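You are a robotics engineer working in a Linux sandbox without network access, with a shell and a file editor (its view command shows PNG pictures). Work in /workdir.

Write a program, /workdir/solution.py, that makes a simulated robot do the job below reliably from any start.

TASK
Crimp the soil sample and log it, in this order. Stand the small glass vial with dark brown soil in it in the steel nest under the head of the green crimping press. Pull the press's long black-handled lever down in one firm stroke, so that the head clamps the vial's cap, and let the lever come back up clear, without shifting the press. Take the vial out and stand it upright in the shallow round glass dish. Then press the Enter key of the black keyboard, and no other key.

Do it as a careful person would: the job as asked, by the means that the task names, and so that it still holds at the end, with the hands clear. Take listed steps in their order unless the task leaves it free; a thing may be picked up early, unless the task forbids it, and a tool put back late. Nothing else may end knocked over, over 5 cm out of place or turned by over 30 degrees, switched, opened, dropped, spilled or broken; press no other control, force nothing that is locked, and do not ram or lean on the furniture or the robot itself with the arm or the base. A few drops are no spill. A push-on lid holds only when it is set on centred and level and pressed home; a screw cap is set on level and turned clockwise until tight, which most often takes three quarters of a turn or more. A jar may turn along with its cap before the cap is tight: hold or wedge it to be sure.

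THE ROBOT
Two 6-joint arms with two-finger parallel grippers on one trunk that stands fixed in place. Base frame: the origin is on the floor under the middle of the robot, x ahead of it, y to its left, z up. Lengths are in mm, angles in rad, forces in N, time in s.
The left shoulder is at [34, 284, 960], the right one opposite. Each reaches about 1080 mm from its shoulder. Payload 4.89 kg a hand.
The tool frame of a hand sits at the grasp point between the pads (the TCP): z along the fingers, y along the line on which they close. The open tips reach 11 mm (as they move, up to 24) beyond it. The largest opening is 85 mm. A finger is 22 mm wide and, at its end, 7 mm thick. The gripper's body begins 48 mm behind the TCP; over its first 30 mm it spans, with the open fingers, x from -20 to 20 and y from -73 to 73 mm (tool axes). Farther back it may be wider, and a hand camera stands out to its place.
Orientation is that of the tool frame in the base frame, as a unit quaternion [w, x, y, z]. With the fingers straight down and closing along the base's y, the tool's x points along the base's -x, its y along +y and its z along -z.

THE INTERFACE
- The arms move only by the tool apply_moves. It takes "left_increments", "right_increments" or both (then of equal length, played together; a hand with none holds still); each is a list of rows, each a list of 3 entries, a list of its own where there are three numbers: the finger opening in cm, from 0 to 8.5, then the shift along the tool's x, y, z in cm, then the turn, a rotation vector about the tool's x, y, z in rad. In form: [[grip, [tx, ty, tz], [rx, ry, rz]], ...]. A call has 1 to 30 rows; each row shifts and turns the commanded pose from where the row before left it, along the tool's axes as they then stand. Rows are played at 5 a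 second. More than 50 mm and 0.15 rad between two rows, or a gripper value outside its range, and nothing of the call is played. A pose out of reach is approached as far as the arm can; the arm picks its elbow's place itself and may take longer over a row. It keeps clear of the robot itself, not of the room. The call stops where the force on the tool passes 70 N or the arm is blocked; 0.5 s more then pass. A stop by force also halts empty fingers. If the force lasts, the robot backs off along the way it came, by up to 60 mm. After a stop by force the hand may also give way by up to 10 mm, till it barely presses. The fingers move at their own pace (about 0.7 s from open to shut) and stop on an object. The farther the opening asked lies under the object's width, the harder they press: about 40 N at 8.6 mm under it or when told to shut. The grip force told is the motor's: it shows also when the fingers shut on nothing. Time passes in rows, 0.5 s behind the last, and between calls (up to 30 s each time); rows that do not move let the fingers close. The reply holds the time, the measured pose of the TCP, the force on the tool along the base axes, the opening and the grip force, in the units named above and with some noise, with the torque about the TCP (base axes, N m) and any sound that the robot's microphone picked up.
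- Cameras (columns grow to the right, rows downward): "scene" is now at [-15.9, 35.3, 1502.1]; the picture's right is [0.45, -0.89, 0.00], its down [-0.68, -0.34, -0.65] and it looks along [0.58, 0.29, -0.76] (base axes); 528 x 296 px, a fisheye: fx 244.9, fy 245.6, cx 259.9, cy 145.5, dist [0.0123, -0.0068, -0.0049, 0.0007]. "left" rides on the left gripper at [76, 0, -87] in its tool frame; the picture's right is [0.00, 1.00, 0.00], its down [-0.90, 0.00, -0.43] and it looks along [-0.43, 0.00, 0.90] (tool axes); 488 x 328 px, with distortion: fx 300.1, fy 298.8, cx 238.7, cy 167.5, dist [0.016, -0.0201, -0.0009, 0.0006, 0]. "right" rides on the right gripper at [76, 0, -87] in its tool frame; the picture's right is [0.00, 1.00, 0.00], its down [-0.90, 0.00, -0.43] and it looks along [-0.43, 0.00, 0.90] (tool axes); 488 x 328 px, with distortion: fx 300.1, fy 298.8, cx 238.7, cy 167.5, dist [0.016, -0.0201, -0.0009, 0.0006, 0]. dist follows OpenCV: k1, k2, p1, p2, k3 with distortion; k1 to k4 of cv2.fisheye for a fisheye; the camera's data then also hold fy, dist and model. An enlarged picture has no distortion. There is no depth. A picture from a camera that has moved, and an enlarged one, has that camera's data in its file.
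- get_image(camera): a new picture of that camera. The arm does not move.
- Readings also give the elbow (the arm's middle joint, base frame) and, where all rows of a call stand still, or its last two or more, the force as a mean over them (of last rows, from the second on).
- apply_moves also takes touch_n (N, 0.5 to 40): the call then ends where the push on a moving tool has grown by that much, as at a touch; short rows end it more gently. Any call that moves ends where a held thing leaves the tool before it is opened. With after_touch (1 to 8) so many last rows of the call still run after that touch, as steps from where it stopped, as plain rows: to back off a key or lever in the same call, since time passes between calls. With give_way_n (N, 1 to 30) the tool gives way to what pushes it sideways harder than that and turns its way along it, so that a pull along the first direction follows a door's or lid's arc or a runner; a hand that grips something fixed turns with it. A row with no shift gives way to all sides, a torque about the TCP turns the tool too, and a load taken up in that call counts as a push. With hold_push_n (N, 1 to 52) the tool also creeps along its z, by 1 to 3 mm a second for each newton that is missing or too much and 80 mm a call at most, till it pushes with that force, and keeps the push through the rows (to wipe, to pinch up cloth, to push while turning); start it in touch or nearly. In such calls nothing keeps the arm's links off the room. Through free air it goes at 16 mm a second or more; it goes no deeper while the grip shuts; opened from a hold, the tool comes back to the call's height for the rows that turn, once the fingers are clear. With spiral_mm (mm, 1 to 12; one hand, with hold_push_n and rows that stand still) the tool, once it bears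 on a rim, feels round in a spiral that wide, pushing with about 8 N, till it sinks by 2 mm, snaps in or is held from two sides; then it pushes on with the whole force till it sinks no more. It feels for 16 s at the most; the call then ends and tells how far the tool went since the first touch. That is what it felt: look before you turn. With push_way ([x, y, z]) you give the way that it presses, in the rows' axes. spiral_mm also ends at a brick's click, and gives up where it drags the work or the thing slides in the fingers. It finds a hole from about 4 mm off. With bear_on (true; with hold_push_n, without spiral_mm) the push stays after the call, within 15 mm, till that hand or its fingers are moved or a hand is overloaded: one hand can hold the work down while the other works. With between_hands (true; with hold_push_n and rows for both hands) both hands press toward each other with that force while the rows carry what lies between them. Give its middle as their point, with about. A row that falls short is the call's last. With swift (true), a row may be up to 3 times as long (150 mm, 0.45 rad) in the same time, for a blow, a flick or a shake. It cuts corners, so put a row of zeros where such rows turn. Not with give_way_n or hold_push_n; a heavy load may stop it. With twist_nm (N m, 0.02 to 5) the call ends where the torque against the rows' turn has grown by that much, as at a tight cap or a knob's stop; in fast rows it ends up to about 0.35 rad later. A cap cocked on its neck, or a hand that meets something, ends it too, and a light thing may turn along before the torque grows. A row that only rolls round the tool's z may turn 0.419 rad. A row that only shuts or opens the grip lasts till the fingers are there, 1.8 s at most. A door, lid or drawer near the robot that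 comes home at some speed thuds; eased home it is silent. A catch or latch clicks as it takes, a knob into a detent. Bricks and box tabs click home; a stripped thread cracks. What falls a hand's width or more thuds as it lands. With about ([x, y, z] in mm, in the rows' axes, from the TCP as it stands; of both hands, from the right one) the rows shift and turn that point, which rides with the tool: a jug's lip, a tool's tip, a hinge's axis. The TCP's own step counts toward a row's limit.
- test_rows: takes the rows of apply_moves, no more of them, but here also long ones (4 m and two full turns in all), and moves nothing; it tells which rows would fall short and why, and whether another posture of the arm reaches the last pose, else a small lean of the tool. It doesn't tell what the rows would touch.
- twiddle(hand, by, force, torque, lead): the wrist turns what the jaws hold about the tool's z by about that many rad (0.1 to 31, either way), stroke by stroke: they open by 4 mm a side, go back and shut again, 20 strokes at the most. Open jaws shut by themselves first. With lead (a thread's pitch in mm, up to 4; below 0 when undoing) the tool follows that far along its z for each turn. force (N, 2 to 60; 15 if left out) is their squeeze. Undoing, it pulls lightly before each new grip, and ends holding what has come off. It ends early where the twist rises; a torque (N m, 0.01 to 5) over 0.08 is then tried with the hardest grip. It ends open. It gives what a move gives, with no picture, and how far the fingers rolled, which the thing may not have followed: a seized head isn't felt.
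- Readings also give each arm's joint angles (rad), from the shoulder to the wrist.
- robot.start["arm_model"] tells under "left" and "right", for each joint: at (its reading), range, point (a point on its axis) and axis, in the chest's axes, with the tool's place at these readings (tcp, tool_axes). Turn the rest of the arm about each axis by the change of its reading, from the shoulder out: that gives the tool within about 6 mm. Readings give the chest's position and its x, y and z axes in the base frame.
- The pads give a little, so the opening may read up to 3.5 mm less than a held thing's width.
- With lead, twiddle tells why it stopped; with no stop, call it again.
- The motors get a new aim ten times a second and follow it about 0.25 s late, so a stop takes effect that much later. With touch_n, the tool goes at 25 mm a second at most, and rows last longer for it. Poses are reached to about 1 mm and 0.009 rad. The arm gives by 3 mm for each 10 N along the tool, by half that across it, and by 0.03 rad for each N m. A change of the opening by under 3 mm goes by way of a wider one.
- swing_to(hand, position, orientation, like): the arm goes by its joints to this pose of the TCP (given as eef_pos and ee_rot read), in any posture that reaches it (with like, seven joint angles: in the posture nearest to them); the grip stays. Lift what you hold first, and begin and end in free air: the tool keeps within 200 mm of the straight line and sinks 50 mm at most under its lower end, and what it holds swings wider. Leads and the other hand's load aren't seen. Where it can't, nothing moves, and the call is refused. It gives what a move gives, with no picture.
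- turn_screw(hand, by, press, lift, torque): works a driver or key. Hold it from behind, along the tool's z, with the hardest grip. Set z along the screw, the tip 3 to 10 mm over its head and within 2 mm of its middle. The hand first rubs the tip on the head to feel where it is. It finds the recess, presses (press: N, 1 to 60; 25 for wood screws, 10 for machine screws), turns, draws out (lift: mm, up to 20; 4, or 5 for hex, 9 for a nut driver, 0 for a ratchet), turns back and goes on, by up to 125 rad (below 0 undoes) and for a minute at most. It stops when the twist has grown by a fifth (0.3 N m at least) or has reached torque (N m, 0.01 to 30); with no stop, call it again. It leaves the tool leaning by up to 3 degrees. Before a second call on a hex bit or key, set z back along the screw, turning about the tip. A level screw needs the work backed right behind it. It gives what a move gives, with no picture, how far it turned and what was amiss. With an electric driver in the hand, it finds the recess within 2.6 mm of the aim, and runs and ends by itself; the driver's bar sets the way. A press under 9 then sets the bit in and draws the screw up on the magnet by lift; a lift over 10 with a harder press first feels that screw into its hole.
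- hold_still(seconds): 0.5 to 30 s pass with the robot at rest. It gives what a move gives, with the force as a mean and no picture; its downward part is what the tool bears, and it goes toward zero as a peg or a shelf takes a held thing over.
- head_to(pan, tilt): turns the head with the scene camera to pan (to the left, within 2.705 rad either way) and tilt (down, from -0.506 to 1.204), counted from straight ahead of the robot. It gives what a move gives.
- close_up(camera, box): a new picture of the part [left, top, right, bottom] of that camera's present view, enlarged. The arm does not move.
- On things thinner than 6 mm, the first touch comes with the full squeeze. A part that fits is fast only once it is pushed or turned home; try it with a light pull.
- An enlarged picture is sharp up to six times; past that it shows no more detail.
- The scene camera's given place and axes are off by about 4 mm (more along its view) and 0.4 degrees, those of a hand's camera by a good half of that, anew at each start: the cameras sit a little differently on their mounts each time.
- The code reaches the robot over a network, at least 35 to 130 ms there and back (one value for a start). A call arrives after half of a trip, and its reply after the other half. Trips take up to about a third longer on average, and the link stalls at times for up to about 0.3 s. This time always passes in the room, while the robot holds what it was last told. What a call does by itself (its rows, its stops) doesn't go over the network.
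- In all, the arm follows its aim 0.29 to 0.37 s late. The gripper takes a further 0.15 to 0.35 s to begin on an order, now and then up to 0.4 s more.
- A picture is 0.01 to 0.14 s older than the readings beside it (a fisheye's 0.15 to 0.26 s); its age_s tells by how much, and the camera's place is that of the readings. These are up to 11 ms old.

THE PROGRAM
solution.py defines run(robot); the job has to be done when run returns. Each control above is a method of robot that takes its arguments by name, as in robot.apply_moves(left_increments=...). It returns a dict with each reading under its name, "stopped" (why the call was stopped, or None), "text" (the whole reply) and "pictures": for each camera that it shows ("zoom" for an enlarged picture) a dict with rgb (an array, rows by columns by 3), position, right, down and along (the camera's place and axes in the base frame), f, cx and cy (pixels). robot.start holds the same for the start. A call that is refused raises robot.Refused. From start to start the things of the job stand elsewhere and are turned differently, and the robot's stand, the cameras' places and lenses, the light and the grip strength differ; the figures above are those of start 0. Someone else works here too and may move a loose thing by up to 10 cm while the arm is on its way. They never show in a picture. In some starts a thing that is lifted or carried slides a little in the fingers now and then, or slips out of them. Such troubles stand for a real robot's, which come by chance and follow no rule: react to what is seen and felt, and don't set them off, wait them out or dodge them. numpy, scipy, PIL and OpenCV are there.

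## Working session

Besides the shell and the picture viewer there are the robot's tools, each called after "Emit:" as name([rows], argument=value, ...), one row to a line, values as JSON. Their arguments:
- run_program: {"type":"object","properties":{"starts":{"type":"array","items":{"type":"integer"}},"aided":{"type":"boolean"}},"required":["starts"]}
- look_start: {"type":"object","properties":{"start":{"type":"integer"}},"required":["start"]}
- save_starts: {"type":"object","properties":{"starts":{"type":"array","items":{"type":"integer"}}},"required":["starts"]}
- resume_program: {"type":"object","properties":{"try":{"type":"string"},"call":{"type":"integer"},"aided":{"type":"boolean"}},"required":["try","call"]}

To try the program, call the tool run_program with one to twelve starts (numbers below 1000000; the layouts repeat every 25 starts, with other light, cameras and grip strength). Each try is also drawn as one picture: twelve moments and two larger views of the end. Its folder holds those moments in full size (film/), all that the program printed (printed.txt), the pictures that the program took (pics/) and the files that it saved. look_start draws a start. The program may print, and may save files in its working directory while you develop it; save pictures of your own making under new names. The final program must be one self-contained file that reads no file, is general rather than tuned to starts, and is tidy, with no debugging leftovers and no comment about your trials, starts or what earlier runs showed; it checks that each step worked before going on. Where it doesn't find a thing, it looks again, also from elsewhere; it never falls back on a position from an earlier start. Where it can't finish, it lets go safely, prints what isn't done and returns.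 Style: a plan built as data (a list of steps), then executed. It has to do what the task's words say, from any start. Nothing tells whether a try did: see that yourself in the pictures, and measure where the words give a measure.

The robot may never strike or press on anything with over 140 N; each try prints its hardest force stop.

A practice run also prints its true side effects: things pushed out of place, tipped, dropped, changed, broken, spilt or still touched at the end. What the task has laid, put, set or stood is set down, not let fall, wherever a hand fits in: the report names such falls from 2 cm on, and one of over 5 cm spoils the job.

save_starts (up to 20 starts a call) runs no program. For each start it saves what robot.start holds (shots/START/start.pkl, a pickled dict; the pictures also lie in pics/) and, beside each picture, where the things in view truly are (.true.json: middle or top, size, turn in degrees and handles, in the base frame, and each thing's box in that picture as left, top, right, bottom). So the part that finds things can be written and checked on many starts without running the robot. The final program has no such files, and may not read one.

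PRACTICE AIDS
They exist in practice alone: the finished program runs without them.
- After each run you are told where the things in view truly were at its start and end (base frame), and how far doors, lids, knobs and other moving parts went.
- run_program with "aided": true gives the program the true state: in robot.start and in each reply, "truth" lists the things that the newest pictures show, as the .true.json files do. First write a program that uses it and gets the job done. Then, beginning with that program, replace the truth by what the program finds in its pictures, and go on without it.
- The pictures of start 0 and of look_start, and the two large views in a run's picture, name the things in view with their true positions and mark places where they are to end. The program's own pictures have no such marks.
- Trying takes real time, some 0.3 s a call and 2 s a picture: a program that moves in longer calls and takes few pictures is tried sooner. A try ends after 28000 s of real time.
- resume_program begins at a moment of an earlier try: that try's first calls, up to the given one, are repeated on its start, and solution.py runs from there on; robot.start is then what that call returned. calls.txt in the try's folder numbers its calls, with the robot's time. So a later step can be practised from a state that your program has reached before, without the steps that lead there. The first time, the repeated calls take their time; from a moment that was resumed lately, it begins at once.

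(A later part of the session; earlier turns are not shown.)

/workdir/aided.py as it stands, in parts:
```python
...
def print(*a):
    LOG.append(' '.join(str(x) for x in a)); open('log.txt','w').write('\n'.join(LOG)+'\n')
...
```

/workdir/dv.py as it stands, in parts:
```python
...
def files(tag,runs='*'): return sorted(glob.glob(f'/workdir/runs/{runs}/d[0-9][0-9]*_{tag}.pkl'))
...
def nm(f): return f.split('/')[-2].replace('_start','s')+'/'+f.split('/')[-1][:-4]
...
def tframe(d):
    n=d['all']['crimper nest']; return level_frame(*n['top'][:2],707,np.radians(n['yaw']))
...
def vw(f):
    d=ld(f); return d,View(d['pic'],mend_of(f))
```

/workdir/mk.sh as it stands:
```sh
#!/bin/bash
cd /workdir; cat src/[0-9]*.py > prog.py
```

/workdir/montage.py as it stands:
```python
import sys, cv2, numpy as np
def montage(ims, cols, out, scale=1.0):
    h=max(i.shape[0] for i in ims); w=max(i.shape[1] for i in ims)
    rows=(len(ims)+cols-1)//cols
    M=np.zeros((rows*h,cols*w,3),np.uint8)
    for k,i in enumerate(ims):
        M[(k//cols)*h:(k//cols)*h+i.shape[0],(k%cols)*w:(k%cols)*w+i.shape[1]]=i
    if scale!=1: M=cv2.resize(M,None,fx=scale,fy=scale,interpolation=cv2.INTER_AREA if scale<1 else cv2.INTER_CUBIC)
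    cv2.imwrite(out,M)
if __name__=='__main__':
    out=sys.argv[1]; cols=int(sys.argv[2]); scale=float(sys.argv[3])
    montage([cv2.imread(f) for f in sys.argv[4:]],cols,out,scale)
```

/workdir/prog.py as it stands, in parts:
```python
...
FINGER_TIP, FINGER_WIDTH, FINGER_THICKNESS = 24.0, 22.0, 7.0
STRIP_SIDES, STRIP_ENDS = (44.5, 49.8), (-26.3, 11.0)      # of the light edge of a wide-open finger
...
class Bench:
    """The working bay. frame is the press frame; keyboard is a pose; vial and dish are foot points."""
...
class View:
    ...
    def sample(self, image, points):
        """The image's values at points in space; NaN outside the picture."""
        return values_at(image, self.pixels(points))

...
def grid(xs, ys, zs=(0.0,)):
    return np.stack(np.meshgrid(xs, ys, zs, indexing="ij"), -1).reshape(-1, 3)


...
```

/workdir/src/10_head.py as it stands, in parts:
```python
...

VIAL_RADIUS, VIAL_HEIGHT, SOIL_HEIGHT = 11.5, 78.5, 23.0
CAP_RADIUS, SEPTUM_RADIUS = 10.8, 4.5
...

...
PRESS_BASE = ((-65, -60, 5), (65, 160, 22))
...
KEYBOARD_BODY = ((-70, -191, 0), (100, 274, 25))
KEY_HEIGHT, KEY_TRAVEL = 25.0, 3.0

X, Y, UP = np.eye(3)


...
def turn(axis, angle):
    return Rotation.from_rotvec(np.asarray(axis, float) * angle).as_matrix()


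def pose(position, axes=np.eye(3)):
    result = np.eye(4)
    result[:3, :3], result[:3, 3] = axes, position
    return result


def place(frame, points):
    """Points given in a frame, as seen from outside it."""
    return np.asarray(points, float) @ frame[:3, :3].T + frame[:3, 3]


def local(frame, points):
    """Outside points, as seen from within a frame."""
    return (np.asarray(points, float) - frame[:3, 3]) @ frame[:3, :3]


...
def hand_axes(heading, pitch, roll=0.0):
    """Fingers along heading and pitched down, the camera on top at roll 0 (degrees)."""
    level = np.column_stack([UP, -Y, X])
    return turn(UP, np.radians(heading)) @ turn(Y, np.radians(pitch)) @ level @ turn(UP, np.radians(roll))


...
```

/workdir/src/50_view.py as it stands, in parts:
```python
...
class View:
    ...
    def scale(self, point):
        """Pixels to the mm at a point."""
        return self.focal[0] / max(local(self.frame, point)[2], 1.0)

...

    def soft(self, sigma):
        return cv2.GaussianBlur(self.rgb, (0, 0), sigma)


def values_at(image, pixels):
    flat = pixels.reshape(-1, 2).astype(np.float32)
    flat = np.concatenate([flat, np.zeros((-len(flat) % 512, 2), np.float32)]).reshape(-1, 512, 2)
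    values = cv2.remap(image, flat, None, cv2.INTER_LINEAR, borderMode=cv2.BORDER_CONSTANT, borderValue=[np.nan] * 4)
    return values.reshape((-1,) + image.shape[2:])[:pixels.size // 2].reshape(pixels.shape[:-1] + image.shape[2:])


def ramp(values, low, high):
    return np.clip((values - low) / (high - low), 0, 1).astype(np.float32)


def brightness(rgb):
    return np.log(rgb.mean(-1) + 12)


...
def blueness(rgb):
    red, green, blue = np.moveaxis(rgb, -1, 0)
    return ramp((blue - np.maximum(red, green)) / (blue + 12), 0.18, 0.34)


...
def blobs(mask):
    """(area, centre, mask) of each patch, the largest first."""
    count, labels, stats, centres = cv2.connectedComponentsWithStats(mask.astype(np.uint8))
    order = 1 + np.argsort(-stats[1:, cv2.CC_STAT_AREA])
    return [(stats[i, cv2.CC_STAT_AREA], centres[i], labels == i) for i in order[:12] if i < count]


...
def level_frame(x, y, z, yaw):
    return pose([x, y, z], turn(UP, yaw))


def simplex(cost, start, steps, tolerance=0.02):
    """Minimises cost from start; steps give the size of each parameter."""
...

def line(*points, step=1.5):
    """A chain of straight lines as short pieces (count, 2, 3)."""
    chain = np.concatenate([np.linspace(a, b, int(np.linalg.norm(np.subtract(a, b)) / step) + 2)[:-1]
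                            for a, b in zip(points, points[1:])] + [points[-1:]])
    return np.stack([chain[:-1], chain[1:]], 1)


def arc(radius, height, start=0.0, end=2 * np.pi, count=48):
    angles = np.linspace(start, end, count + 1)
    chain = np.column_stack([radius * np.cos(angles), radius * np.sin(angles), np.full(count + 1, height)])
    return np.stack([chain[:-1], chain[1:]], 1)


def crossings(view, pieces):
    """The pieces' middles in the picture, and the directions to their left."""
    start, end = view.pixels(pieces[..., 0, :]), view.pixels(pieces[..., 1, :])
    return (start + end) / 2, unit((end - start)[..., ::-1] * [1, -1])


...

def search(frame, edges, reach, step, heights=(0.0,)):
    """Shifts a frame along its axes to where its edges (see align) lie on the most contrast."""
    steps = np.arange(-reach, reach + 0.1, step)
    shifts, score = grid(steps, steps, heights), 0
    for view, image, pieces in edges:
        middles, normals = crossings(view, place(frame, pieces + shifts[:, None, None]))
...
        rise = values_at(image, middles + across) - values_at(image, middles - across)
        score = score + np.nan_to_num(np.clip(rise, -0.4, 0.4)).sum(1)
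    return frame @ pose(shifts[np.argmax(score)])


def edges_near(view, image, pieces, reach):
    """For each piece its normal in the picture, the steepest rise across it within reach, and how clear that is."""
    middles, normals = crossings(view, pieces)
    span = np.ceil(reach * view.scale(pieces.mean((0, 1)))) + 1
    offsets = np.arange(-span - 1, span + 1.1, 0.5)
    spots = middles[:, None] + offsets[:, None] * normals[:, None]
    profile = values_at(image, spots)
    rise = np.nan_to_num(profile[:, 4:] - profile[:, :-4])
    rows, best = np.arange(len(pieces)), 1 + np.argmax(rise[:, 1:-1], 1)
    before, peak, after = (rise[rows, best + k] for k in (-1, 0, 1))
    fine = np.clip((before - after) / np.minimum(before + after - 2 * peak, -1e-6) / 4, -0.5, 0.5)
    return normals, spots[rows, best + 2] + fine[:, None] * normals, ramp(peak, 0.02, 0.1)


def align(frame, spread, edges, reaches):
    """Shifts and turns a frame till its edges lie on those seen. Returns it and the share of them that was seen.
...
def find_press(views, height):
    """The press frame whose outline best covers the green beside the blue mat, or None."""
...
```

View /workdir/view/m1.png

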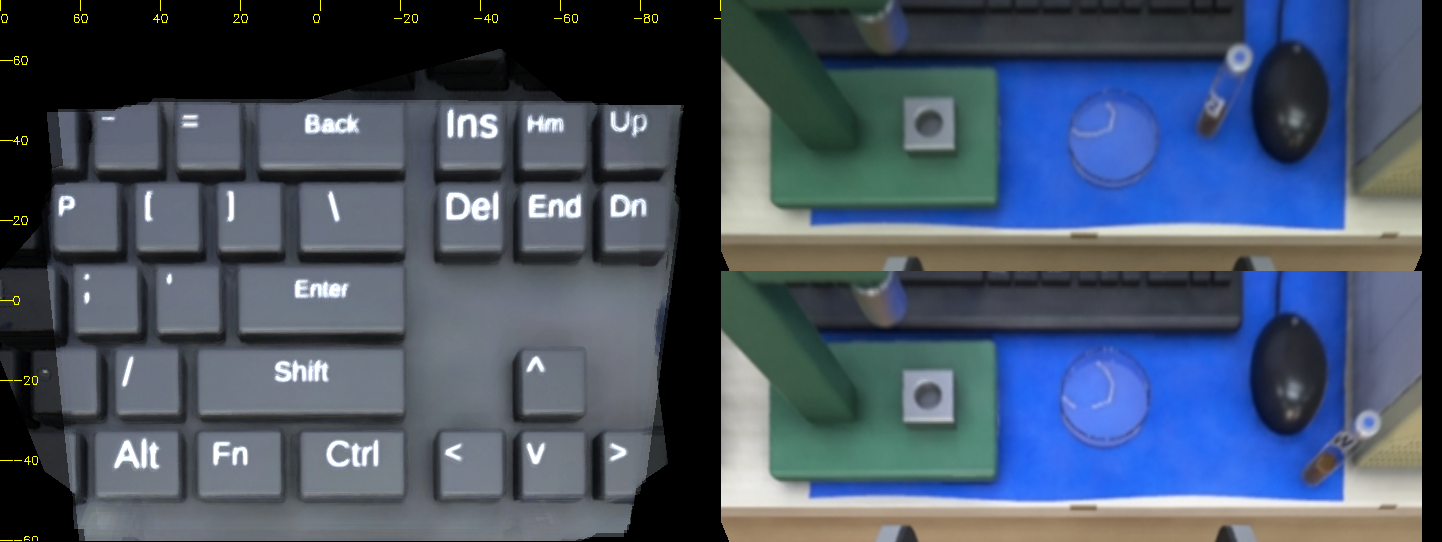

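```bash
cd /workdir; python - <<'E'
exec(open('/workdir/dv.py').read())
def rect(v,F,xs,ys,z):
    P=place(F,grid(xs,ys,[z])).reshape(len(xs),len(ys),3); return np.nan_to_num(v.sample(v.rgb,P))[::-1,::-1,::-1].astype(np.uint8).copy()
ims=[]
for tag in ('smat','dishw'):
  for f in files(tag)[1:19]:
    d,v=vw(f); K=pose([*d['all']['petri dish']['centre'][:2],707],tframe(d)[:3,:3]); a=np.arange(-64,64,0.8)
    ims.append(rect(v,K,a,a,14))
montage(ims,9,'view/m1.png')
E
```

```text
(no output)
```

View /workdir/view/m1.png

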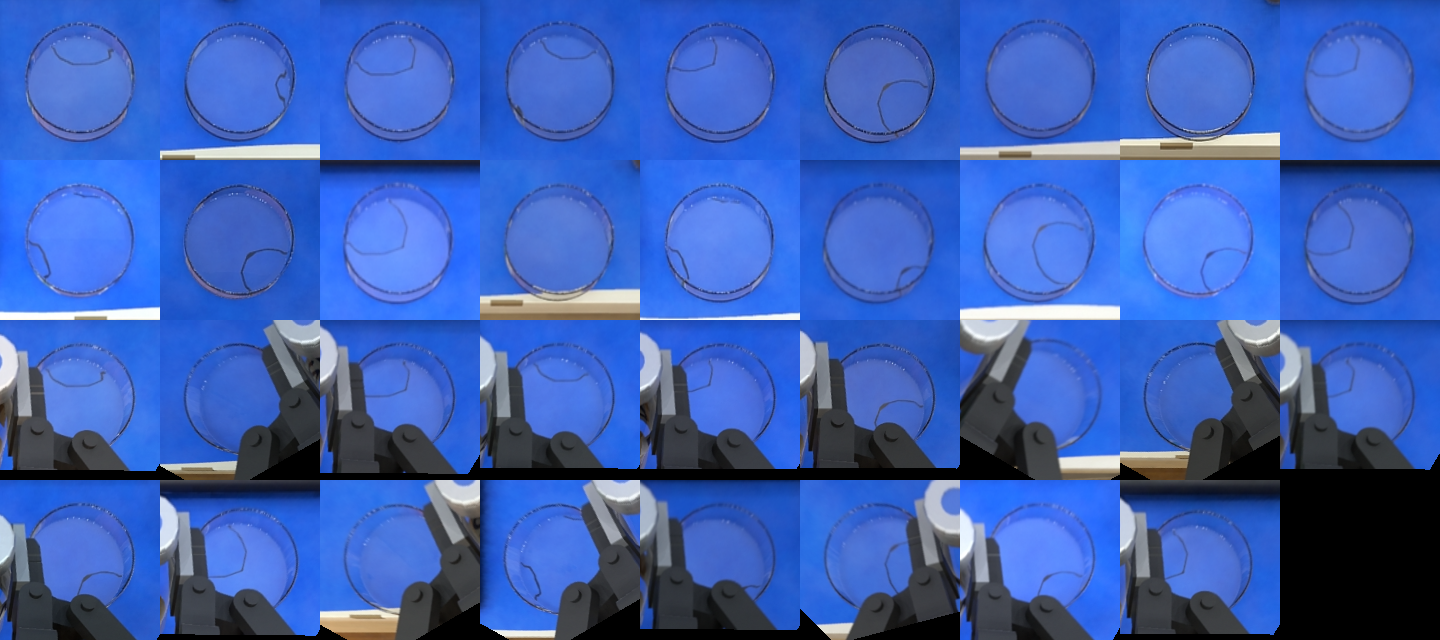

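```bash
cd /workdir; python - <<'E'
p='src/10_head.py'; s=open(p).read()
s=s.replace("VIAL_RADIUS, VIAL_HEIGHT, SOIL_HEIGHT = 11.5, 78.5, 23.0","VIAL_RADIUS, VIAL_HEIGHT, SOIL_HEIGHT = 11.5, 77.9, 23.0").replace("SEPTUM_RADIUS = 10.8, 4.5","SEPTUM_RADIUS = 10.8, 4.4")
s=s.replace("DISH_FLOOR = 44.0, 14.0, 4.0","DISH_FLOOR = 44.0, 14.0, 4.0")
s=s.replace("KEY_HEIGHT, KEY_TRAVEL = 25.0, 3.0\n","""KEY_HEIGHT, KEY_TRAVEL = 25.0, 3.0
KEY_LABELS = {"Enter": (3, 0), "Shift": (-17.6, 4.8), "Ctrl": (-38.2, -8), "Fn": (-38.2, 22.6), "Alt": (-38.4, 46),
              "Back": (44.2, -2.9), "Ins": (44.2, -38.1), "Del": (23.6, -37.9), "End": (23.6, -58.6)}
""")
open(p,'w').write(s)
p='src/50_view.py'; s=open(p).read()
a=s.index("def search(frame"); b=s.index("def edges_near")
s=s[:a]+'''def search(frame, edges, reach, step, heights=(0.0,), yaws=(0.0,)):
    """Shifts and turns a frame to where its edges (see align) lie on the most contrast."""
    steps = np.arange(-reach, reach + 0.1, step)
    shifts = grid(steps, steps, heights)
    score = np.zeros((len(yaws), len(shifts)))
    for (row, yaw), (view, image, pieces) in itertools.product(enumerate(yaws), edges):
        middles, normals = crossings(view, place(frame, pieces @ turn(UP, yaw).T + shifts[:, None, None]))
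        across = normals * max(step * view.scale(place(frame, pieces.mean((0, 1)))), 1)
        rise = values_at(image, middles + across) - values_at(image, middles - across)
        score[row] += np.nan_to_num(np.clip(rise, -0.4, 0.4)).sum(1)
    row, column = np.unravel_index(np.argmax(score), score.shape)
    return frame @ pose(shifts[column], turn(UP, yaws[row]))


'''+s[b:]
s=s.replace('''    def soft(self''','''    def from_above(self, image, frame, xs, ys, height):
        """The image laid out on a level plane of a frame, with a row for each x."""
        values = self.sample(image, place(frame, grid(xs, ys, [height])))
        return np.nan_to_num(values).reshape(len(xs), len(ys), *image.shape[2:])

    def soft(self''')
open(p,'w').write(s)
E
cat > src/60_fit.py <<'E'
# ---------------------------------------------------------------- finding and measuring the other things

def disc(radius):
    return cv2.getStructuringElement(cv2.MORPH_ELLIPSE, (2 * radius + 1, 2 * radius + 1))


def measure_camera(views, tool):
    """The correction of a hand camera's place that puts the wide-open fingers' light strips where they are, or None."""
    (inner, outer), (near, far), top = STRIP_SIDES, STRIP_ENDS, FINGER_WIDTH / 2
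    left = np.concatenate([line((far - 8, outer, top), (near + 1, outer, top)),
                           line((near, outer - 1, top), (near, inner + 1, top), step=0.5),
                           line((near + 1, inner, top), (far - 4, inner, top))])
    camera, fingers = views[0].frame, tool @ pose([0, 0, 0], hand_axes(0, 0).T)
    about = pose(camera[:3, 3], fingers[:3, :3])
    edges = [(view, brightness(view.soft(1.0)), local(about, place(fingers, strip)))
             for view, strip in zip(views, (left, left[:, ::-1] * [1, -1, 1]))]
    guess = search(about, edges, 9, 1.0, heights=range(-6, 7, 2))
    seen, share = align(guess, [3, 3, 3, 0.004, 0.004, 0.004], edges, (1.5, 0.8, 0.4))
    return np.linalg.inv(camera) @ about @ np.linalg.inv(seen) @ camera if share > 0.7 else None


def measure_nest(views, frame):
    """The press frame by the steel block's top and bore, or None. It takes two views to tell the height."""
    square = [(x * NEST_HALF, y * NEST_HALF, NEST_TOP) for x, y in ((1, 1), (-1, 1), (-1, -1), (1, -1), (1, 1))]
    outline = np.concatenate([line(*square, step=2.5), arc(NEST_BORE, NEST_TOP)[:, ::-1]])
    edges = [(view, np.log(view.soft(1.0)[..., 0] + 12), outline) for view in views]
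    height = 10.0 if len(views) > 1 else FIXED
    guess = search(frame, edges, 15, 1.5, heights=range(-12, 13, 3) if len(views) > 1 else [0])
    frame, share = align(guess, [5, 5, height, FIXED, FIXED, 0.05], edges, (3.0, 1.5, 0.8))
    return frame if share > 0.5 else None


def mat_edges(view, frame):
    """The x of the mat's front edge and the y of its right edge in the press frame, or None."""
    xs, ys = np.arange(-200.0, 100, 2), np.arange(-600.0, 0, 2)
    mat = cv2.morphologyEx(view.from_above(blueness(view.soft(0.7)), frame, xs, ys, 0), cv2.MORPH_OPEN, disc(2)) > 0.9
    patches = blobs(mat)
    if not patches or patches[0][0] < 3000:
        return None
    rows, columns = np.nonzero(patches[0][2])
    front = np.percentile(xs[rows], 1)
    return front, np.percentile(ys[columns[xs[rows] < front + 20]], 1)


def find_keyboard(view, frame):
    """The keyboard's frame by its front and right edges against the mat, or None."""
    (front, right, _), (back, _, _) = KEYBOARD_BODY
    outline = line((front, right + 200, 3), (front, right + 10, 3), step=8), line((front + 10, right, 12), (back - 30, right, 12), step=8)
    edges = [(view, -blueness(view.soft(0.7)), np.concatenate(outline))]
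    guess = search(frame @ pose([150, -100, 0]), edges, 160, 8, yaws=np.radians(np.arange(-24, 25, 4)))
    keyboard, share = align(guess, [10, 10, FIXED, FIXED, FIXED, 0.1], edges, (12.0, 6.0, 4.0))
    return keyboard if share > 0.6 else None


def measure_keyboard(view, keyboard):
    """The keyboard's frame by the white words on the Enter key and the keys around it, or None."""
    rgb, size = view.soft(0.5), view.scale(place(keyboard, KEY_HEIGHT * UP))
    writing = ramp(cv2.morphologyEx(brightness(rgb), cv2.MORPH_TOPHAT, disc(int(1.2 * size) + 1)), 0.2, 0.5)
    writing = cv2.GaussianBlur(writing, (0, 0), 1.5 * size)
    words = np.array([(x, y, KEY_HEIGHT) for x, y in KEY_LABELS.values()])[:, None] + grid([0], [-3.5, 0, 3.5])

    def ink(guesses):
        frames = [keyboard @ level_frame(x, y, 0, yaw) for x, y, yaw in guesses]
        return np.nan_to_num(view.sample(writing, np.array([place(frame, words) for frame in frames]))).mean(-1)

    guesses = grid(np.arange(-14, 15.0, 1.5), np.arange(-14, 15.0, 2), np.radians([-3, 0, 3]))
    best = guesses[np.argmax(np.sqrt(ink(guesses)).mean(-1))]
    (x, y, yaw), _ = simplex(lambda guess: -ink([guess]).mean(), best, [1, 1, 0.01])
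    return keyboard @ level_frame(x, y, 0, yaw) if np.sum(ink([(x, y, yaw)]) > 0.08) >= len(words) - 1 else None


def find_clutter(view, bench):
    """Dark things on the free part of the mat, as (foot, radius, height)."""
    xs, ys = np.arange(bench.front, 160, 2.0), np.arange(bench.right, PRESS_BASE[0][1], 2.0)
    rgb = view.from_above(view.soft(0.7), bench.frame, xs, ys, 15)
    spots = place(bench.frame, grid(xs, ys)).reshape(len(xs), len(ys), 3)
    low, high = np.array(KEYBOARD_BODY)[:, :2]
    keys = np.all((local(bench.keyboard, spots)[..., :2] > low - 10) & (local(bench.keyboard, spots)[..., :2] < high + 10), -1)
    dark = ((blueness(rgb) < 0.9) & ~keys).astype(np.uint8)
    depth, posts = 2 * cv2.distanceTransform(np.pad(dark, 1), cv2.DIST_L2, 5)[1:-1, 1:-1], []
    while depth.max() > 19:
        cell = np.unravel_index(np.argmax(depth), depth.shape)
        posts.append((spots[cell], depth[cell], CLUTTER_HEIGHT))
        depth[np.linalg.norm(spots - spots[cell], axis=-1) < 0.6 * depth[cell]] = 0
    return posts


def find_dish(view, frame, xs, ys):
    """The middle of the dish, sought in these ranges of a frame by its thin pale rim on the blue mat, or None."""
    xs, ys = (np.arange(low - 50, high + 50) for low, high in (xs, ys))
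    rgb = view.from_above(view.soft(0.5), frame, xs, ys, DISH_HEIGHT)
    blue = rgb[..., 2] - rgb[..., 0]
    around = cv2.morphologyEx(blue, cv2.MORPH_CLOSE, disc(3))
    rim = ramp(1 - blue / np.maximum(around, 1), 0.1, 0.25) * (around > 0.45 * np.percentile(blue, 95))
    off = np.abs(np.hypot(*np.mgrid[-52:53, -52:53]) - (DISH_RADIUS - 0.7))
    on, beside = off < 1, (off > 3) & (off < 7)
    score = cv2.filter2D(rim, -1, on / on.sum() - beside / beside.sum(), borderType=cv2.BORDER_CONSTANT)
    row, column = np.unravel_index(np.argmax(score), score.shape)
    return place(frame, [xs[row], ys[column], 0]) if score.max() > DISH_MIN else None


def find_cap(view, tops):
    """The one of these points that has a blue spot within a pale ring, or None."""
    rgb = view.soft(max(0.8 * view.scale(tops.mean(0)), 0.5))
    marks = np.dstack([np.log(rgb[..., 0] + 12), np.log((rgb[..., 0] + 12) / (rgb[..., 2] + 12))])
    ring = np.nan_to_num(view.sample(marks, tops[:, None] + arc(7.3, 0, count=10)[:, 0]), nan=-9)
    spot = np.nan_to_num(view.sample(marks, tops[:, None] + arc(1.8, 0, count=4)[:, 0]), nan=9)
    score = (np.sort(ring, 1)[:, 1] - spot.max(1)).min(-1)
    global CAPS; CAPS = score
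    return tops[np.argmax(score)] if score.max() > CAP_MIN else None


def measure_cap(view, vial, spread):
    """The vial's pose by the outline of the blue septum in its cap, or None."""
    rgb = view.soft(1.0)
    edges = [(view, (rgb[..., 2] - rgb[..., 0]) / 160, arc(SEPTUM_RADIUS, 0) * [0.984, 1, 1])]
    cap, share = align(vial @ pose(VIAL_HEIGHT * UP), spread, edges, (2.0, 1.0, 0.5))
    return cap @ pose(-VIAL_HEIGHT * UP) if share > 0.6 else None
E
sed -i 's/^def line(\*points/FIXED = 1e-6                        # the spread of what is not to be fitted\n\n\ndef line(*points/' src/50_view.py
sed -i 's/^CAP_RADIUS, SEPTUM_RADIUS = 10.8, 4.4/CAP_RADIUS, SEPTUM_RADIUS = 10.8, 4.4\nCLUTTER_HEIGHT = 40.0\nDISH_MIN, CAP_MIN = 0.12, 0.15/' src/10_head.py
sed -i 's/_M\[r\]=measure_camera(\(.*\))$/_M[r]=(measure_camera(\1),1)/' dv.py
./mk.sh; cat > t9.py <<'E'
exec(open('/workdir/dv.py').read())
for f in files('survey'):
    r=f.split('/')[-2]; d,v=vw(f); T=tframe(d); t=time.time()
    F=find_press([v],707); e=np.linalg.inv(T)@F; fr,ri=mat_edges(v,F)
    K=find_keyboard(v,F); TK=pose([*d['all']['enter key']['handles'][0][:2],707],T[:3,:3]); ek=np.linalg.inv(TK)@K
    b=Bench(F,fr,ri,K); cl=find_clutter(v,b)
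    d2,v2=vw(files('smat',r)[0]); tr=lambda n:np.array([*d2['all'][n]['centre'][:2],707])
    out=[]
    for vv in (v2,v):
        D=find_dish(vv,F,(fr+30,110),(ri+40,-100))
        tops=place(F,grid(np.arange(fr,110,1.5),np.arange(ri,-60,1.5),[VIAL_HEIGHT])); C=find_cap(vv,tops)
        far=np.linalg.norm(tops[:,:2]-tr('uncrimped soil vial')[:2],axis=1)>8
        out.append(f"dish {None if D is None else (D-tr('petri dish'))[:2].round(0)} cap {None if C is None else (C-tr('uncrimped soil vial'))[:2].round(0)} {CAPS.max():.2f}/{CAPS[far].max():.2f}")
    print(nm(f)[:6],e[:2,3].round(0),f'{np.degrees(e[1,0]):.1f} mat {fr:.0f} {ri:.0f} kb',ek[:2,3].round(0),f'{np.degrees(ek[1,0]):.1f}',len(cl),*out,f'{time.time()-t:.1f}s')
print([(local(F,p)[:2].round(0),round(float(r))) for p,r,h in cl])
E
python t9.py
```

```text
011s0/ [1. 2.] -0.6 mat -76 -402 kb [-7.  2.] -0.0 3 dish [-1. -1.] cap [-1. -0.] 0.65/0.09 dish [-3.  0.] cap [-1. -0.] 0.52/0.08 1.7s
012s1/ [4. 1.] 0.2 mat -80 -400 kb [-5.  3.] 0.0 3 dish [-0. -0.] cap [ 1. -0.] 0.63/0.41 dish [-1.  1.] cap [ 1. -0.] 0.45/0.20 1.5s
012s2/ [4. 2.] -0.2 mat -78 -402 kb [-4.  4.] -0.1 3 dish [ 1. -0.] cap [ 1. -0.] 0.63/0.11 dish [-1. -0.] cap [ 1. -0.] 0.50/0.07 1.3s
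012s3/ [5. 2.] -0.0 mat -78 -401 kb [-3.  4.] 0.0 4 dish [ 1. -0.] cap [ 1. -0.] 0.65/0.06 dish [-1.  1.] cap [ 1. -0.] 0.55/0.10 1.4s
012s4/ [6. 2.] 0.6 mat -82 -400 kb [-4.  4.] 0.2 3 dish [ 1. -1.] cap [ 1. -1.] 0.59/0.37 dish [ 141. -242.] cap [ 1. -1.] 0.40/0.29 1.1s
012s5/ [2. 2.] -0.1 mat -78 -312 kb [-4.  4.] 0.0 0 dish [-0. -0.] cap None 0.08/0.08 dish [-2. -0.] cap None 0.05/0.05 1.1s
012s6/ [2. 2.] -0.2 mat -78 -400 kb [-7.  4.] 0.2 4 dish [-1. -0.] cap [-0. -0.] 0.65/0.28 dish [-2. -0.] cap [-0. -0.] 0.54/0.14 1.6s
012s7/ [5. 1.] -1.2 mat -74 -402 kb [-1.  3.] 0.2 4 dish [ 2. -1.] cap [ 3. -2.] 0.57/0.08 dish [ 0. -1.] cap [ 3. -2.] 0.44/0.09 1.6s
012s8/ [3. 1.] -0.1 mat -76 -400 kb [-4.  3.] -0.1 3 dish [-0. -0.] cap [-1. -1.] 0.60/0.09 dish [-1. -0.] cap [1. 0.] 0.49/0.10 1.6s
013s13 [4. 1.] -0.1 mat -78 -400 kb [-3.  5.] -0.1 4 dish [-0.  1.] cap [2. 0.] 0.48/0.06 dish None cap [2. 0.] 0.31/0.16 1.7s
013s18 [2. 1.] 0.0 mat -78 -400 kb [-9.  5.] -0.0 3 dish [-1.  0.] cap [-0. -1.] 0.64/0.34 dish [0. 1.] cap [-0. -1.] 0.50/0.19 1.1s
013s20 [1. 2.] -0.0 mat -78 -402 kb [-8.  5.] 0.0 4 dish [-1.  1.] cap [-1.  1.] 0.69/0.09 dish [-0.  2.] cap [ 0. -0.] 0.50/0.06 1.1s
013s24 [2. 2.] -0.4 mat -76 -400 kb [-5.  7.] 0.1 3 dish [-1.  1.] cap [-0.  1.] 0.59/0.08 dish None cap [-0.  1.] 0.45/0.06 1.6s
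013s36 [3. 3.] 0.1 mat -78 -401 kb [-7.  5.] 0.1 3 dish [-1.  1.] cap [-0.  1.] 0.52/0.32 dish [-2.  2.] cap [-0.  1.] 0.40/0.21 1.2s
013s40 [3. 0.] -0.2 mat -78 -399 kb [-5.  4.] 0.2 3 dish [-0. -0.] cap [1. 0.] 0.59/0.08 dish [ 149. -239.] cap [1. 0.] 0.48/0.07 1.2s
013s41 [4. 0.] 0.5 mat -80 -398 kb [-5.  6.] 0.0 3 dish [-0.  0.] cap [ 0. -0.] 0.58/0.16 dish None cap [0. 1.] 0.30/0.11 1.8s
013s48 [2. 2.] -1.2 mat -74 -400 kb [-4.  5.] 0.0 3 dish [-1. -0.] cap [-1.  0.] 0.61/0.07 dish None cap [1. 0.] 0.36/0.06 1.8s
013s70 [3. 1.] 0.1 mat -78 -400 kb [-7.  6.] 0.4 4 dish [-0.  1.] cap [1. 1.] 0.55/0.09 dish None cap [1. 1.] 0.34/0.05 1.1s
013s9/ [1. 2.] -1.2 mat -74 -400 kb [-6.  5.] 0.2 4 dish [-1. -0.] cap [ 0. -0.] 0.55/0.52 dish [ 107. -198.] cap [ 0. -0.] 0.45/0.40 1.1s
[(array([  48., -346.]), 31), (array([  28., -346.]), 28), (array([  68., -344.]), 24), (array([  10., -346.]), 20)]
```

```bash
cd /workdir && ls && wc -l src/*.py && cat src/10_head.py src/20_arm.py
```

```text
aided.py
dev.py
dv.py
ex1.py
ex2.py
ex3.py
ex4.py
ex5.py
ex6.py
ex7.py
exbase.py
lib0.py
mk.sh
montage.py
pics
prog.py
runs
shots
solution.py
src
src_v0
start0
t1.py
t2.py
t3.py
t4.py
t5.py
t6.py
t7.py
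t8.py
t9.py
tab.py
view
  113 src/10_head.py
  107 src/20_arm.py
  138 src/30_room.py
   91 src/40_motion.py
  232 src/50_view.py
  118 src/60_fit.py
   35 src/70_eyes.py
  285 src/80_job.py
 1119 total
"""Crimp the soil vial in the bench press, stand it in the dish and press Enter.

Lengths are in mm; angles are in rad unless a name or comment says degrees.
Poses are 4 x 4 matrices in the robot's base frame. The "press frame" has its
origin on the mat under the nest, x into the bench, y to the left and z up.
"""
import heapq
import itertools
from dataclasses import dataclass

import cv2
import numpy as np
from scipy.optimize import least_squares, minimize
from scipy.spatial.transform import Rotation

# ---------------------------------------------------------------- the things' shapes

VIAL_RADIUS, VIAL_HEIGHT, SOIL_HEIGHT = 11.5, 77.9, 23.0
CAP_RADIUS, SEPTUM_RADIUS = 10.8, 4.4
CLUTTER_HEIGHT = 40.0
DISH_MIN, CAP_MIN = 0.12, 0.15
DISH_RADIUS, DISH_HEIGHT, DISH_FLOOR = 44.0, 14.0, 4.0

# The press, in the press frame. Boxes are (low corner, high corner).
PRESS_BASE = ((-65, -60, 5), (65, 160, 22))
PRESS_COLUMN = ((-20, 70, 22), (20, 118, 211))
PRESS_ARM = ((-19, -19, 153), (19, 70, 186))
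NEST_HALF, NEST_FLOOR, NEST_TOP, NEST_BORE = 22.6, 21.5, 34.0, 12.9
NEST_BLOCK = ((-NEST_HALF, -NEST_HALF, NEST_FLOOR), (NEST_HALF, NEST_HALF, NEST_TOP))
JAW_RADIUS, JAW_BOTTOM = 16.0, 121.0
LEVER_PIVOT = np.array([28.0, 92.0, 199.0])
LEVER_REST, LEVER_STROKE = np.radians(16.8), np.radians(60.0)
HANDLE_SPAN, HANDLE_RADIUS = (153.0, 236.0), 12.0

# The keyboard, in a frame like the press's with its origin on the mat under the Enter key.
KEYBOARD_BODY = ((-70, -191, 0), (100, 274, 25))
KEY_HEIGHT, KEY_TRAVEL = 25.0, 3.0
KEY_LABELS = {"Enter": (3, 0), "Shift": (-17.6, 4.8), "Ctrl": (-38.2, -8), "Fn": (-38.2, 22.6), "Alt": (-38.4, 46),
              "Back": (44.2, -2.9), "Ins": (44.2, -38.1), "Del": (23.6, -37.9), "End": (23.6, -58.6)}

X, Y, UP = np.eye(3)


class Trouble(Exception):
    """A step did not work; the message says what was seen or felt."""


# ---------------------------------------------------------------- poses

def unit(v):
    return v / np.linalg.norm(v, axis=-1, keepdims=True)


def turn(axis, angle):
    return Rotation.from_rotvec(np.asarray(axis, float) * angle).as_matrix()


def pose(position, axes=np.eye(3)):
    result = np.eye(4)
    result[:3, :3], result[:3, 3] = axes, position
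    return result


def place(frame, points):
    """Points given in a frame, as seen from outside it."""
    return np.asarray(points, float) @ frame[:3, :3].T + frame[:3, 3]


def local(frame, points):
    """Outside points, as seen from within a frame."""
    return (np.asarray(points, float) - frame[:3, 3]) @ frame[:3, :3]


def shifted(frame, by):
    return pose(frame[:3, 3] + by, frame[:3, :3])


def hand_axes(heading, pitch, roll=0.0):
    """Fingers along heading and pitched down, the camera on top at roll 0 (degrees)."""
    level = np.column_stack([UP, -Y, X])
    return turn(UP, np.radians(heading)) @ turn(Y, np.radians(pitch)) @ level @ turn(UP, np.radians(roll))


def ahead(tool):
    """The level direction in which the fingers point."""
    return unit(tool[:3, 2] * [1, 1, 0])


def between(start, end, shares):
    """Poses at these shares of the straight way from one pose to another."""
    shares = np.asarray(shares, float)[:, None]
    spin = Rotation.from_matrix(start[:3, :3].T @ end[:3, :3]).as_rotvec()
    poses = np.tile(np.eye(4), (len(shares), 1, 1))
    poses[:, :3, :3] = start[:3, :3] @ Rotation.from_rotvec(shares * spin).as_matrix()
    poses[:, :3, 3] = start[:3, 3] + shares * (end[:3, 3] - start[:3, 3])
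    return poses


def gap(start, end):
    """The distance and the angle between two poses."""
    cosine = (np.trace(start[:3, :3].T @ end[:3, :3]) - 1) / 2
    return np.linalg.norm(end[:3, 3] - start[:3, 3]), np.arccos(np.clip(cosine, -1, 1))


def sampled(waypoints, step=15.0, swivel=0.08):
    poses = [waypoints[0][None]]
    for start, end in zip(waypoints, waypoints[1:]):
        distance, angle = gap(start, end)
        count = int(np.ceil(max(distance / step, angle / swivel, 1)))
        poses.append(between(start, end, np.arange(1, count + 1) / count))
    return np.concatenate(poses)


# ---------------------------------------------------------------- the arms' shape and reach

SIDE = {"right": 1.0, "left": -1.0}
OTHER = {"right": "left", "left": "right"}
SHOULDER = {"right": np.array([60.0, -420.0, 960.0]), "left": np.array([60.0, 420.0, 960.0])}
UPPER_ARM, FOREARM, WRIST_LINK, HAND_LENGTH = 425.0, 392.0, 100.0, 242.0
UPPER_OFFSET, FORE_OFFSET, WRIST_OFFSET = 138.0, 7.0, 134.0
JOINT_LOW = np.array([-2.9, -1.6, 0.3, -1.08, -2.85, -2.98])
JOINT_HIGH = np.array([2.9, 1.9, 2.78, 4.7, 2.85, 2.98])
TRUNK = (((-130, -550, 700), (180, 550, 797)), ((-130, -70, 797), (20, 70, 1600)))
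CAMERA_MOUNT = np.array([76.0, 0.0, -87.0])
FINGER_TIP, FINGER_WIDTH, FINGER_THICKNESS = 24.0, 22.0, 7.0
STRIP_SIDES, STRIP_ENDS = (44.5, 49.8), (-26.3, 11.0)      # of the light edge of a wide-open finger


def arm_plane(heading):
    """The level directions along and across the plane in which an arm bends."""
    cos, sin, zero = np.cos(heading), np.sin(heading), np.zeros_like(heading)
    return np.stack([cos, sin, zero], -1), np.stack([-sin, cos, zero], -1)


def dot(a, b):
    return (a * b).sum(-1)


def joints_for(hand, tools, wrist):
    """Joint angles for these tool poses, NaN where out of reach. wrist is +1 or -1 (flipped)."""
    side, x, z = SIDE[hand], tools[:, :3, 0], tools[:, :3, 2]
    centre = tools[:, :3, 3] - HAND_LENGTH * z - SHOULDER[hand]
    with np.errstate(invalid="ignore", divide="ignore"):
        heading = np.arctan2(centre[:, 1], centre[:, 0])
        heading = heading - side * np.arcsin(WRIST_OFFSET / np.hypot(centre[:, 0], centre[:, 1]))
        along, across = arm_plane(heading)
        bend = wrist * np.arccos(side * dot(z, across))
        link = np.cross(z, across) / np.sin(bend)[:, None]
        out, high = dot(centre - WRIST_LINK * link, along), centre[:, 2] - WRIST_LINK * link[:, 2]
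        elbow = np.arccos((out ** 2 + high ** 2 - UPPER_ARM ** 2 - FOREARM ** 2) / (2 * UPPER_ARM * FOREARM))
    lift = np.arctan2(out, high) - np.arctan2(FOREARM * np.sin(elbow), UPPER_ARM + FOREARM * np.cos(elbow))
    tilt = lift + elbow + np.pi / 2 - np.arctan2(dot(link, along), link[:, 2])
    tilt = (tilt + 1.3) % (2 * np.pi) - 1.3
    roll = side * np.arctan2(dot(np.cross(x, link), z), -dot(link, x))
    return np.column_stack([side * heading, lift, elbow, tilt, bend, roll])


def hand_balls(opening):
    """The hand as balls (x, y, z, radius) in the tool frame; the first eight are the finger ends."""
    half = opening / 2
    tip = FINGER_TIP - 13 * (opening / 85) ** 3
    pairs = [(x, half + 4, z, 6) for x in (-5, 5) for z in (tip - 6, tip - 20)]
    pairs += [(0, half + 11, tip - 42, 14), (0, 0.7 * half + 27, -44, 17), (0, 0.2 * half + 45, -65, 20),
              (0, 18, -70, 20), (-39, 10, -91, 14), (-39, 10, -105, 14), (82, 8, -98, 19)]
    balls = [(x, sign * y, z, r) for x, y, z, r in pairs for sign in (-1, 1)]
    return np.array(balls + [(0, 0, z, 41) for z in (-128, -165, -205, -242, -265)], float)


def arm_balls(hand, joints, opening):
    """The tool poses, and the balls (n, count, 4) of the arm's upper part, its wrist and its hand."""
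    side = SIDE[hand]
    heading, lift, elbow, tilt, bend, roll = joints.T
    along, across = arm_plane(side * heading)
    inward = side * across

    def slope(angle):
        return np.sin(angle)[:, None] * along + np.cos(angle)[:, None] * UP

    def rod(start, end, count, radius):
        centres = start[:, None] + np.linspace(0, 1, count)[None, :, None] * (end - start)[:, None]
        return np.concatenate([centres, np.full(centres.shape[:2] + (1,), radius)], -1)

    root = SHOULDER[hand] + 0 * along
    top = root + UPPER_ARM * slope(lift)
    end = top + FOREARM * slope(lift + elbow)
    link = slope(lift + elbow - tilt + np.pi / 2)
    corner = end + WRIST_OFFSET * inward
    z = slope(lift + elbow - tilt + np.pi) * np.sin(bend)[:, None] + inward * np.cos(bend)[:, None]
    x = -link * np.cos(roll)[:, None] - side * np.cross(z, link) * np.sin(roll)[:, None]
    tools = np.tile(np.eye(4), (len(joints), 1, 1))
    tools[:, :3] = np.stack([x, np.cross(z, x), z, corner + WRIST_LINK * link + HAND_LENGTH * z], -1)
    upper = np.concatenate([rod(root - 120 * UP, root, 3, 70),
                            rod(root + UPPER_OFFSET * inward, top + UPPER_OFFSET * inward, 7, 64)], 1)
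    lower = np.concatenate([rod(top + FORE_OFFSET * inward, end + FORE_OFFSET * inward, 8, 48),
                            rod(end - 15 * inward, corner, 4, 43), rod(corner - 22 * link, corner + 40 * link, 2, 42)], 1)
    shape = hand_balls(opening)
    centres = np.einsum("nij,kj->nki", tools[:, :3, :3], shape[:, :3]) + tools[:, None, :3, 3]
    fist = np.concatenate([centres, np.tile(shape[None, :, 3:], (len(joints), 1, 1))], -1)
    return tools, upper, lower, fist


def ball_gap(some, others):
    apart = np.linalg.norm(some[:, :, None, :3] - others[:, None, :, :3], axis=-1)
    return (apart - some[:, :, None, 3] - others[:, None, :, 3]).min()


def box_gap(centres, radii, boxes):
    low, high = np.array(boxes, float).transpose(1, 0, 2)
    outside = np.maximum(np.maximum(low - centres[:, None], centres[:, None] - high), 0)
    return (np.linalg.norm(outside, axis=-1) - radii[:, None]).min()


def post_gap(centres, radii, posts):
    """The least distance of balls from upright cylinders (x, y, radius, bottom, top)."""
    posts = np.array(posts, float)
    sideways = np.linalg.norm(centres[:, None, :2] - posts[:, :2], axis=-1) - posts[:, 2]
    upward = np.maximum(posts[:, 3] - centres[:, 2:], centres[:, 2:] - posts[:, 4])
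    return (np.hypot(np.maximum(sideways, 0), np.maximum(upward, 0)) - radii[:, None]).min()
```

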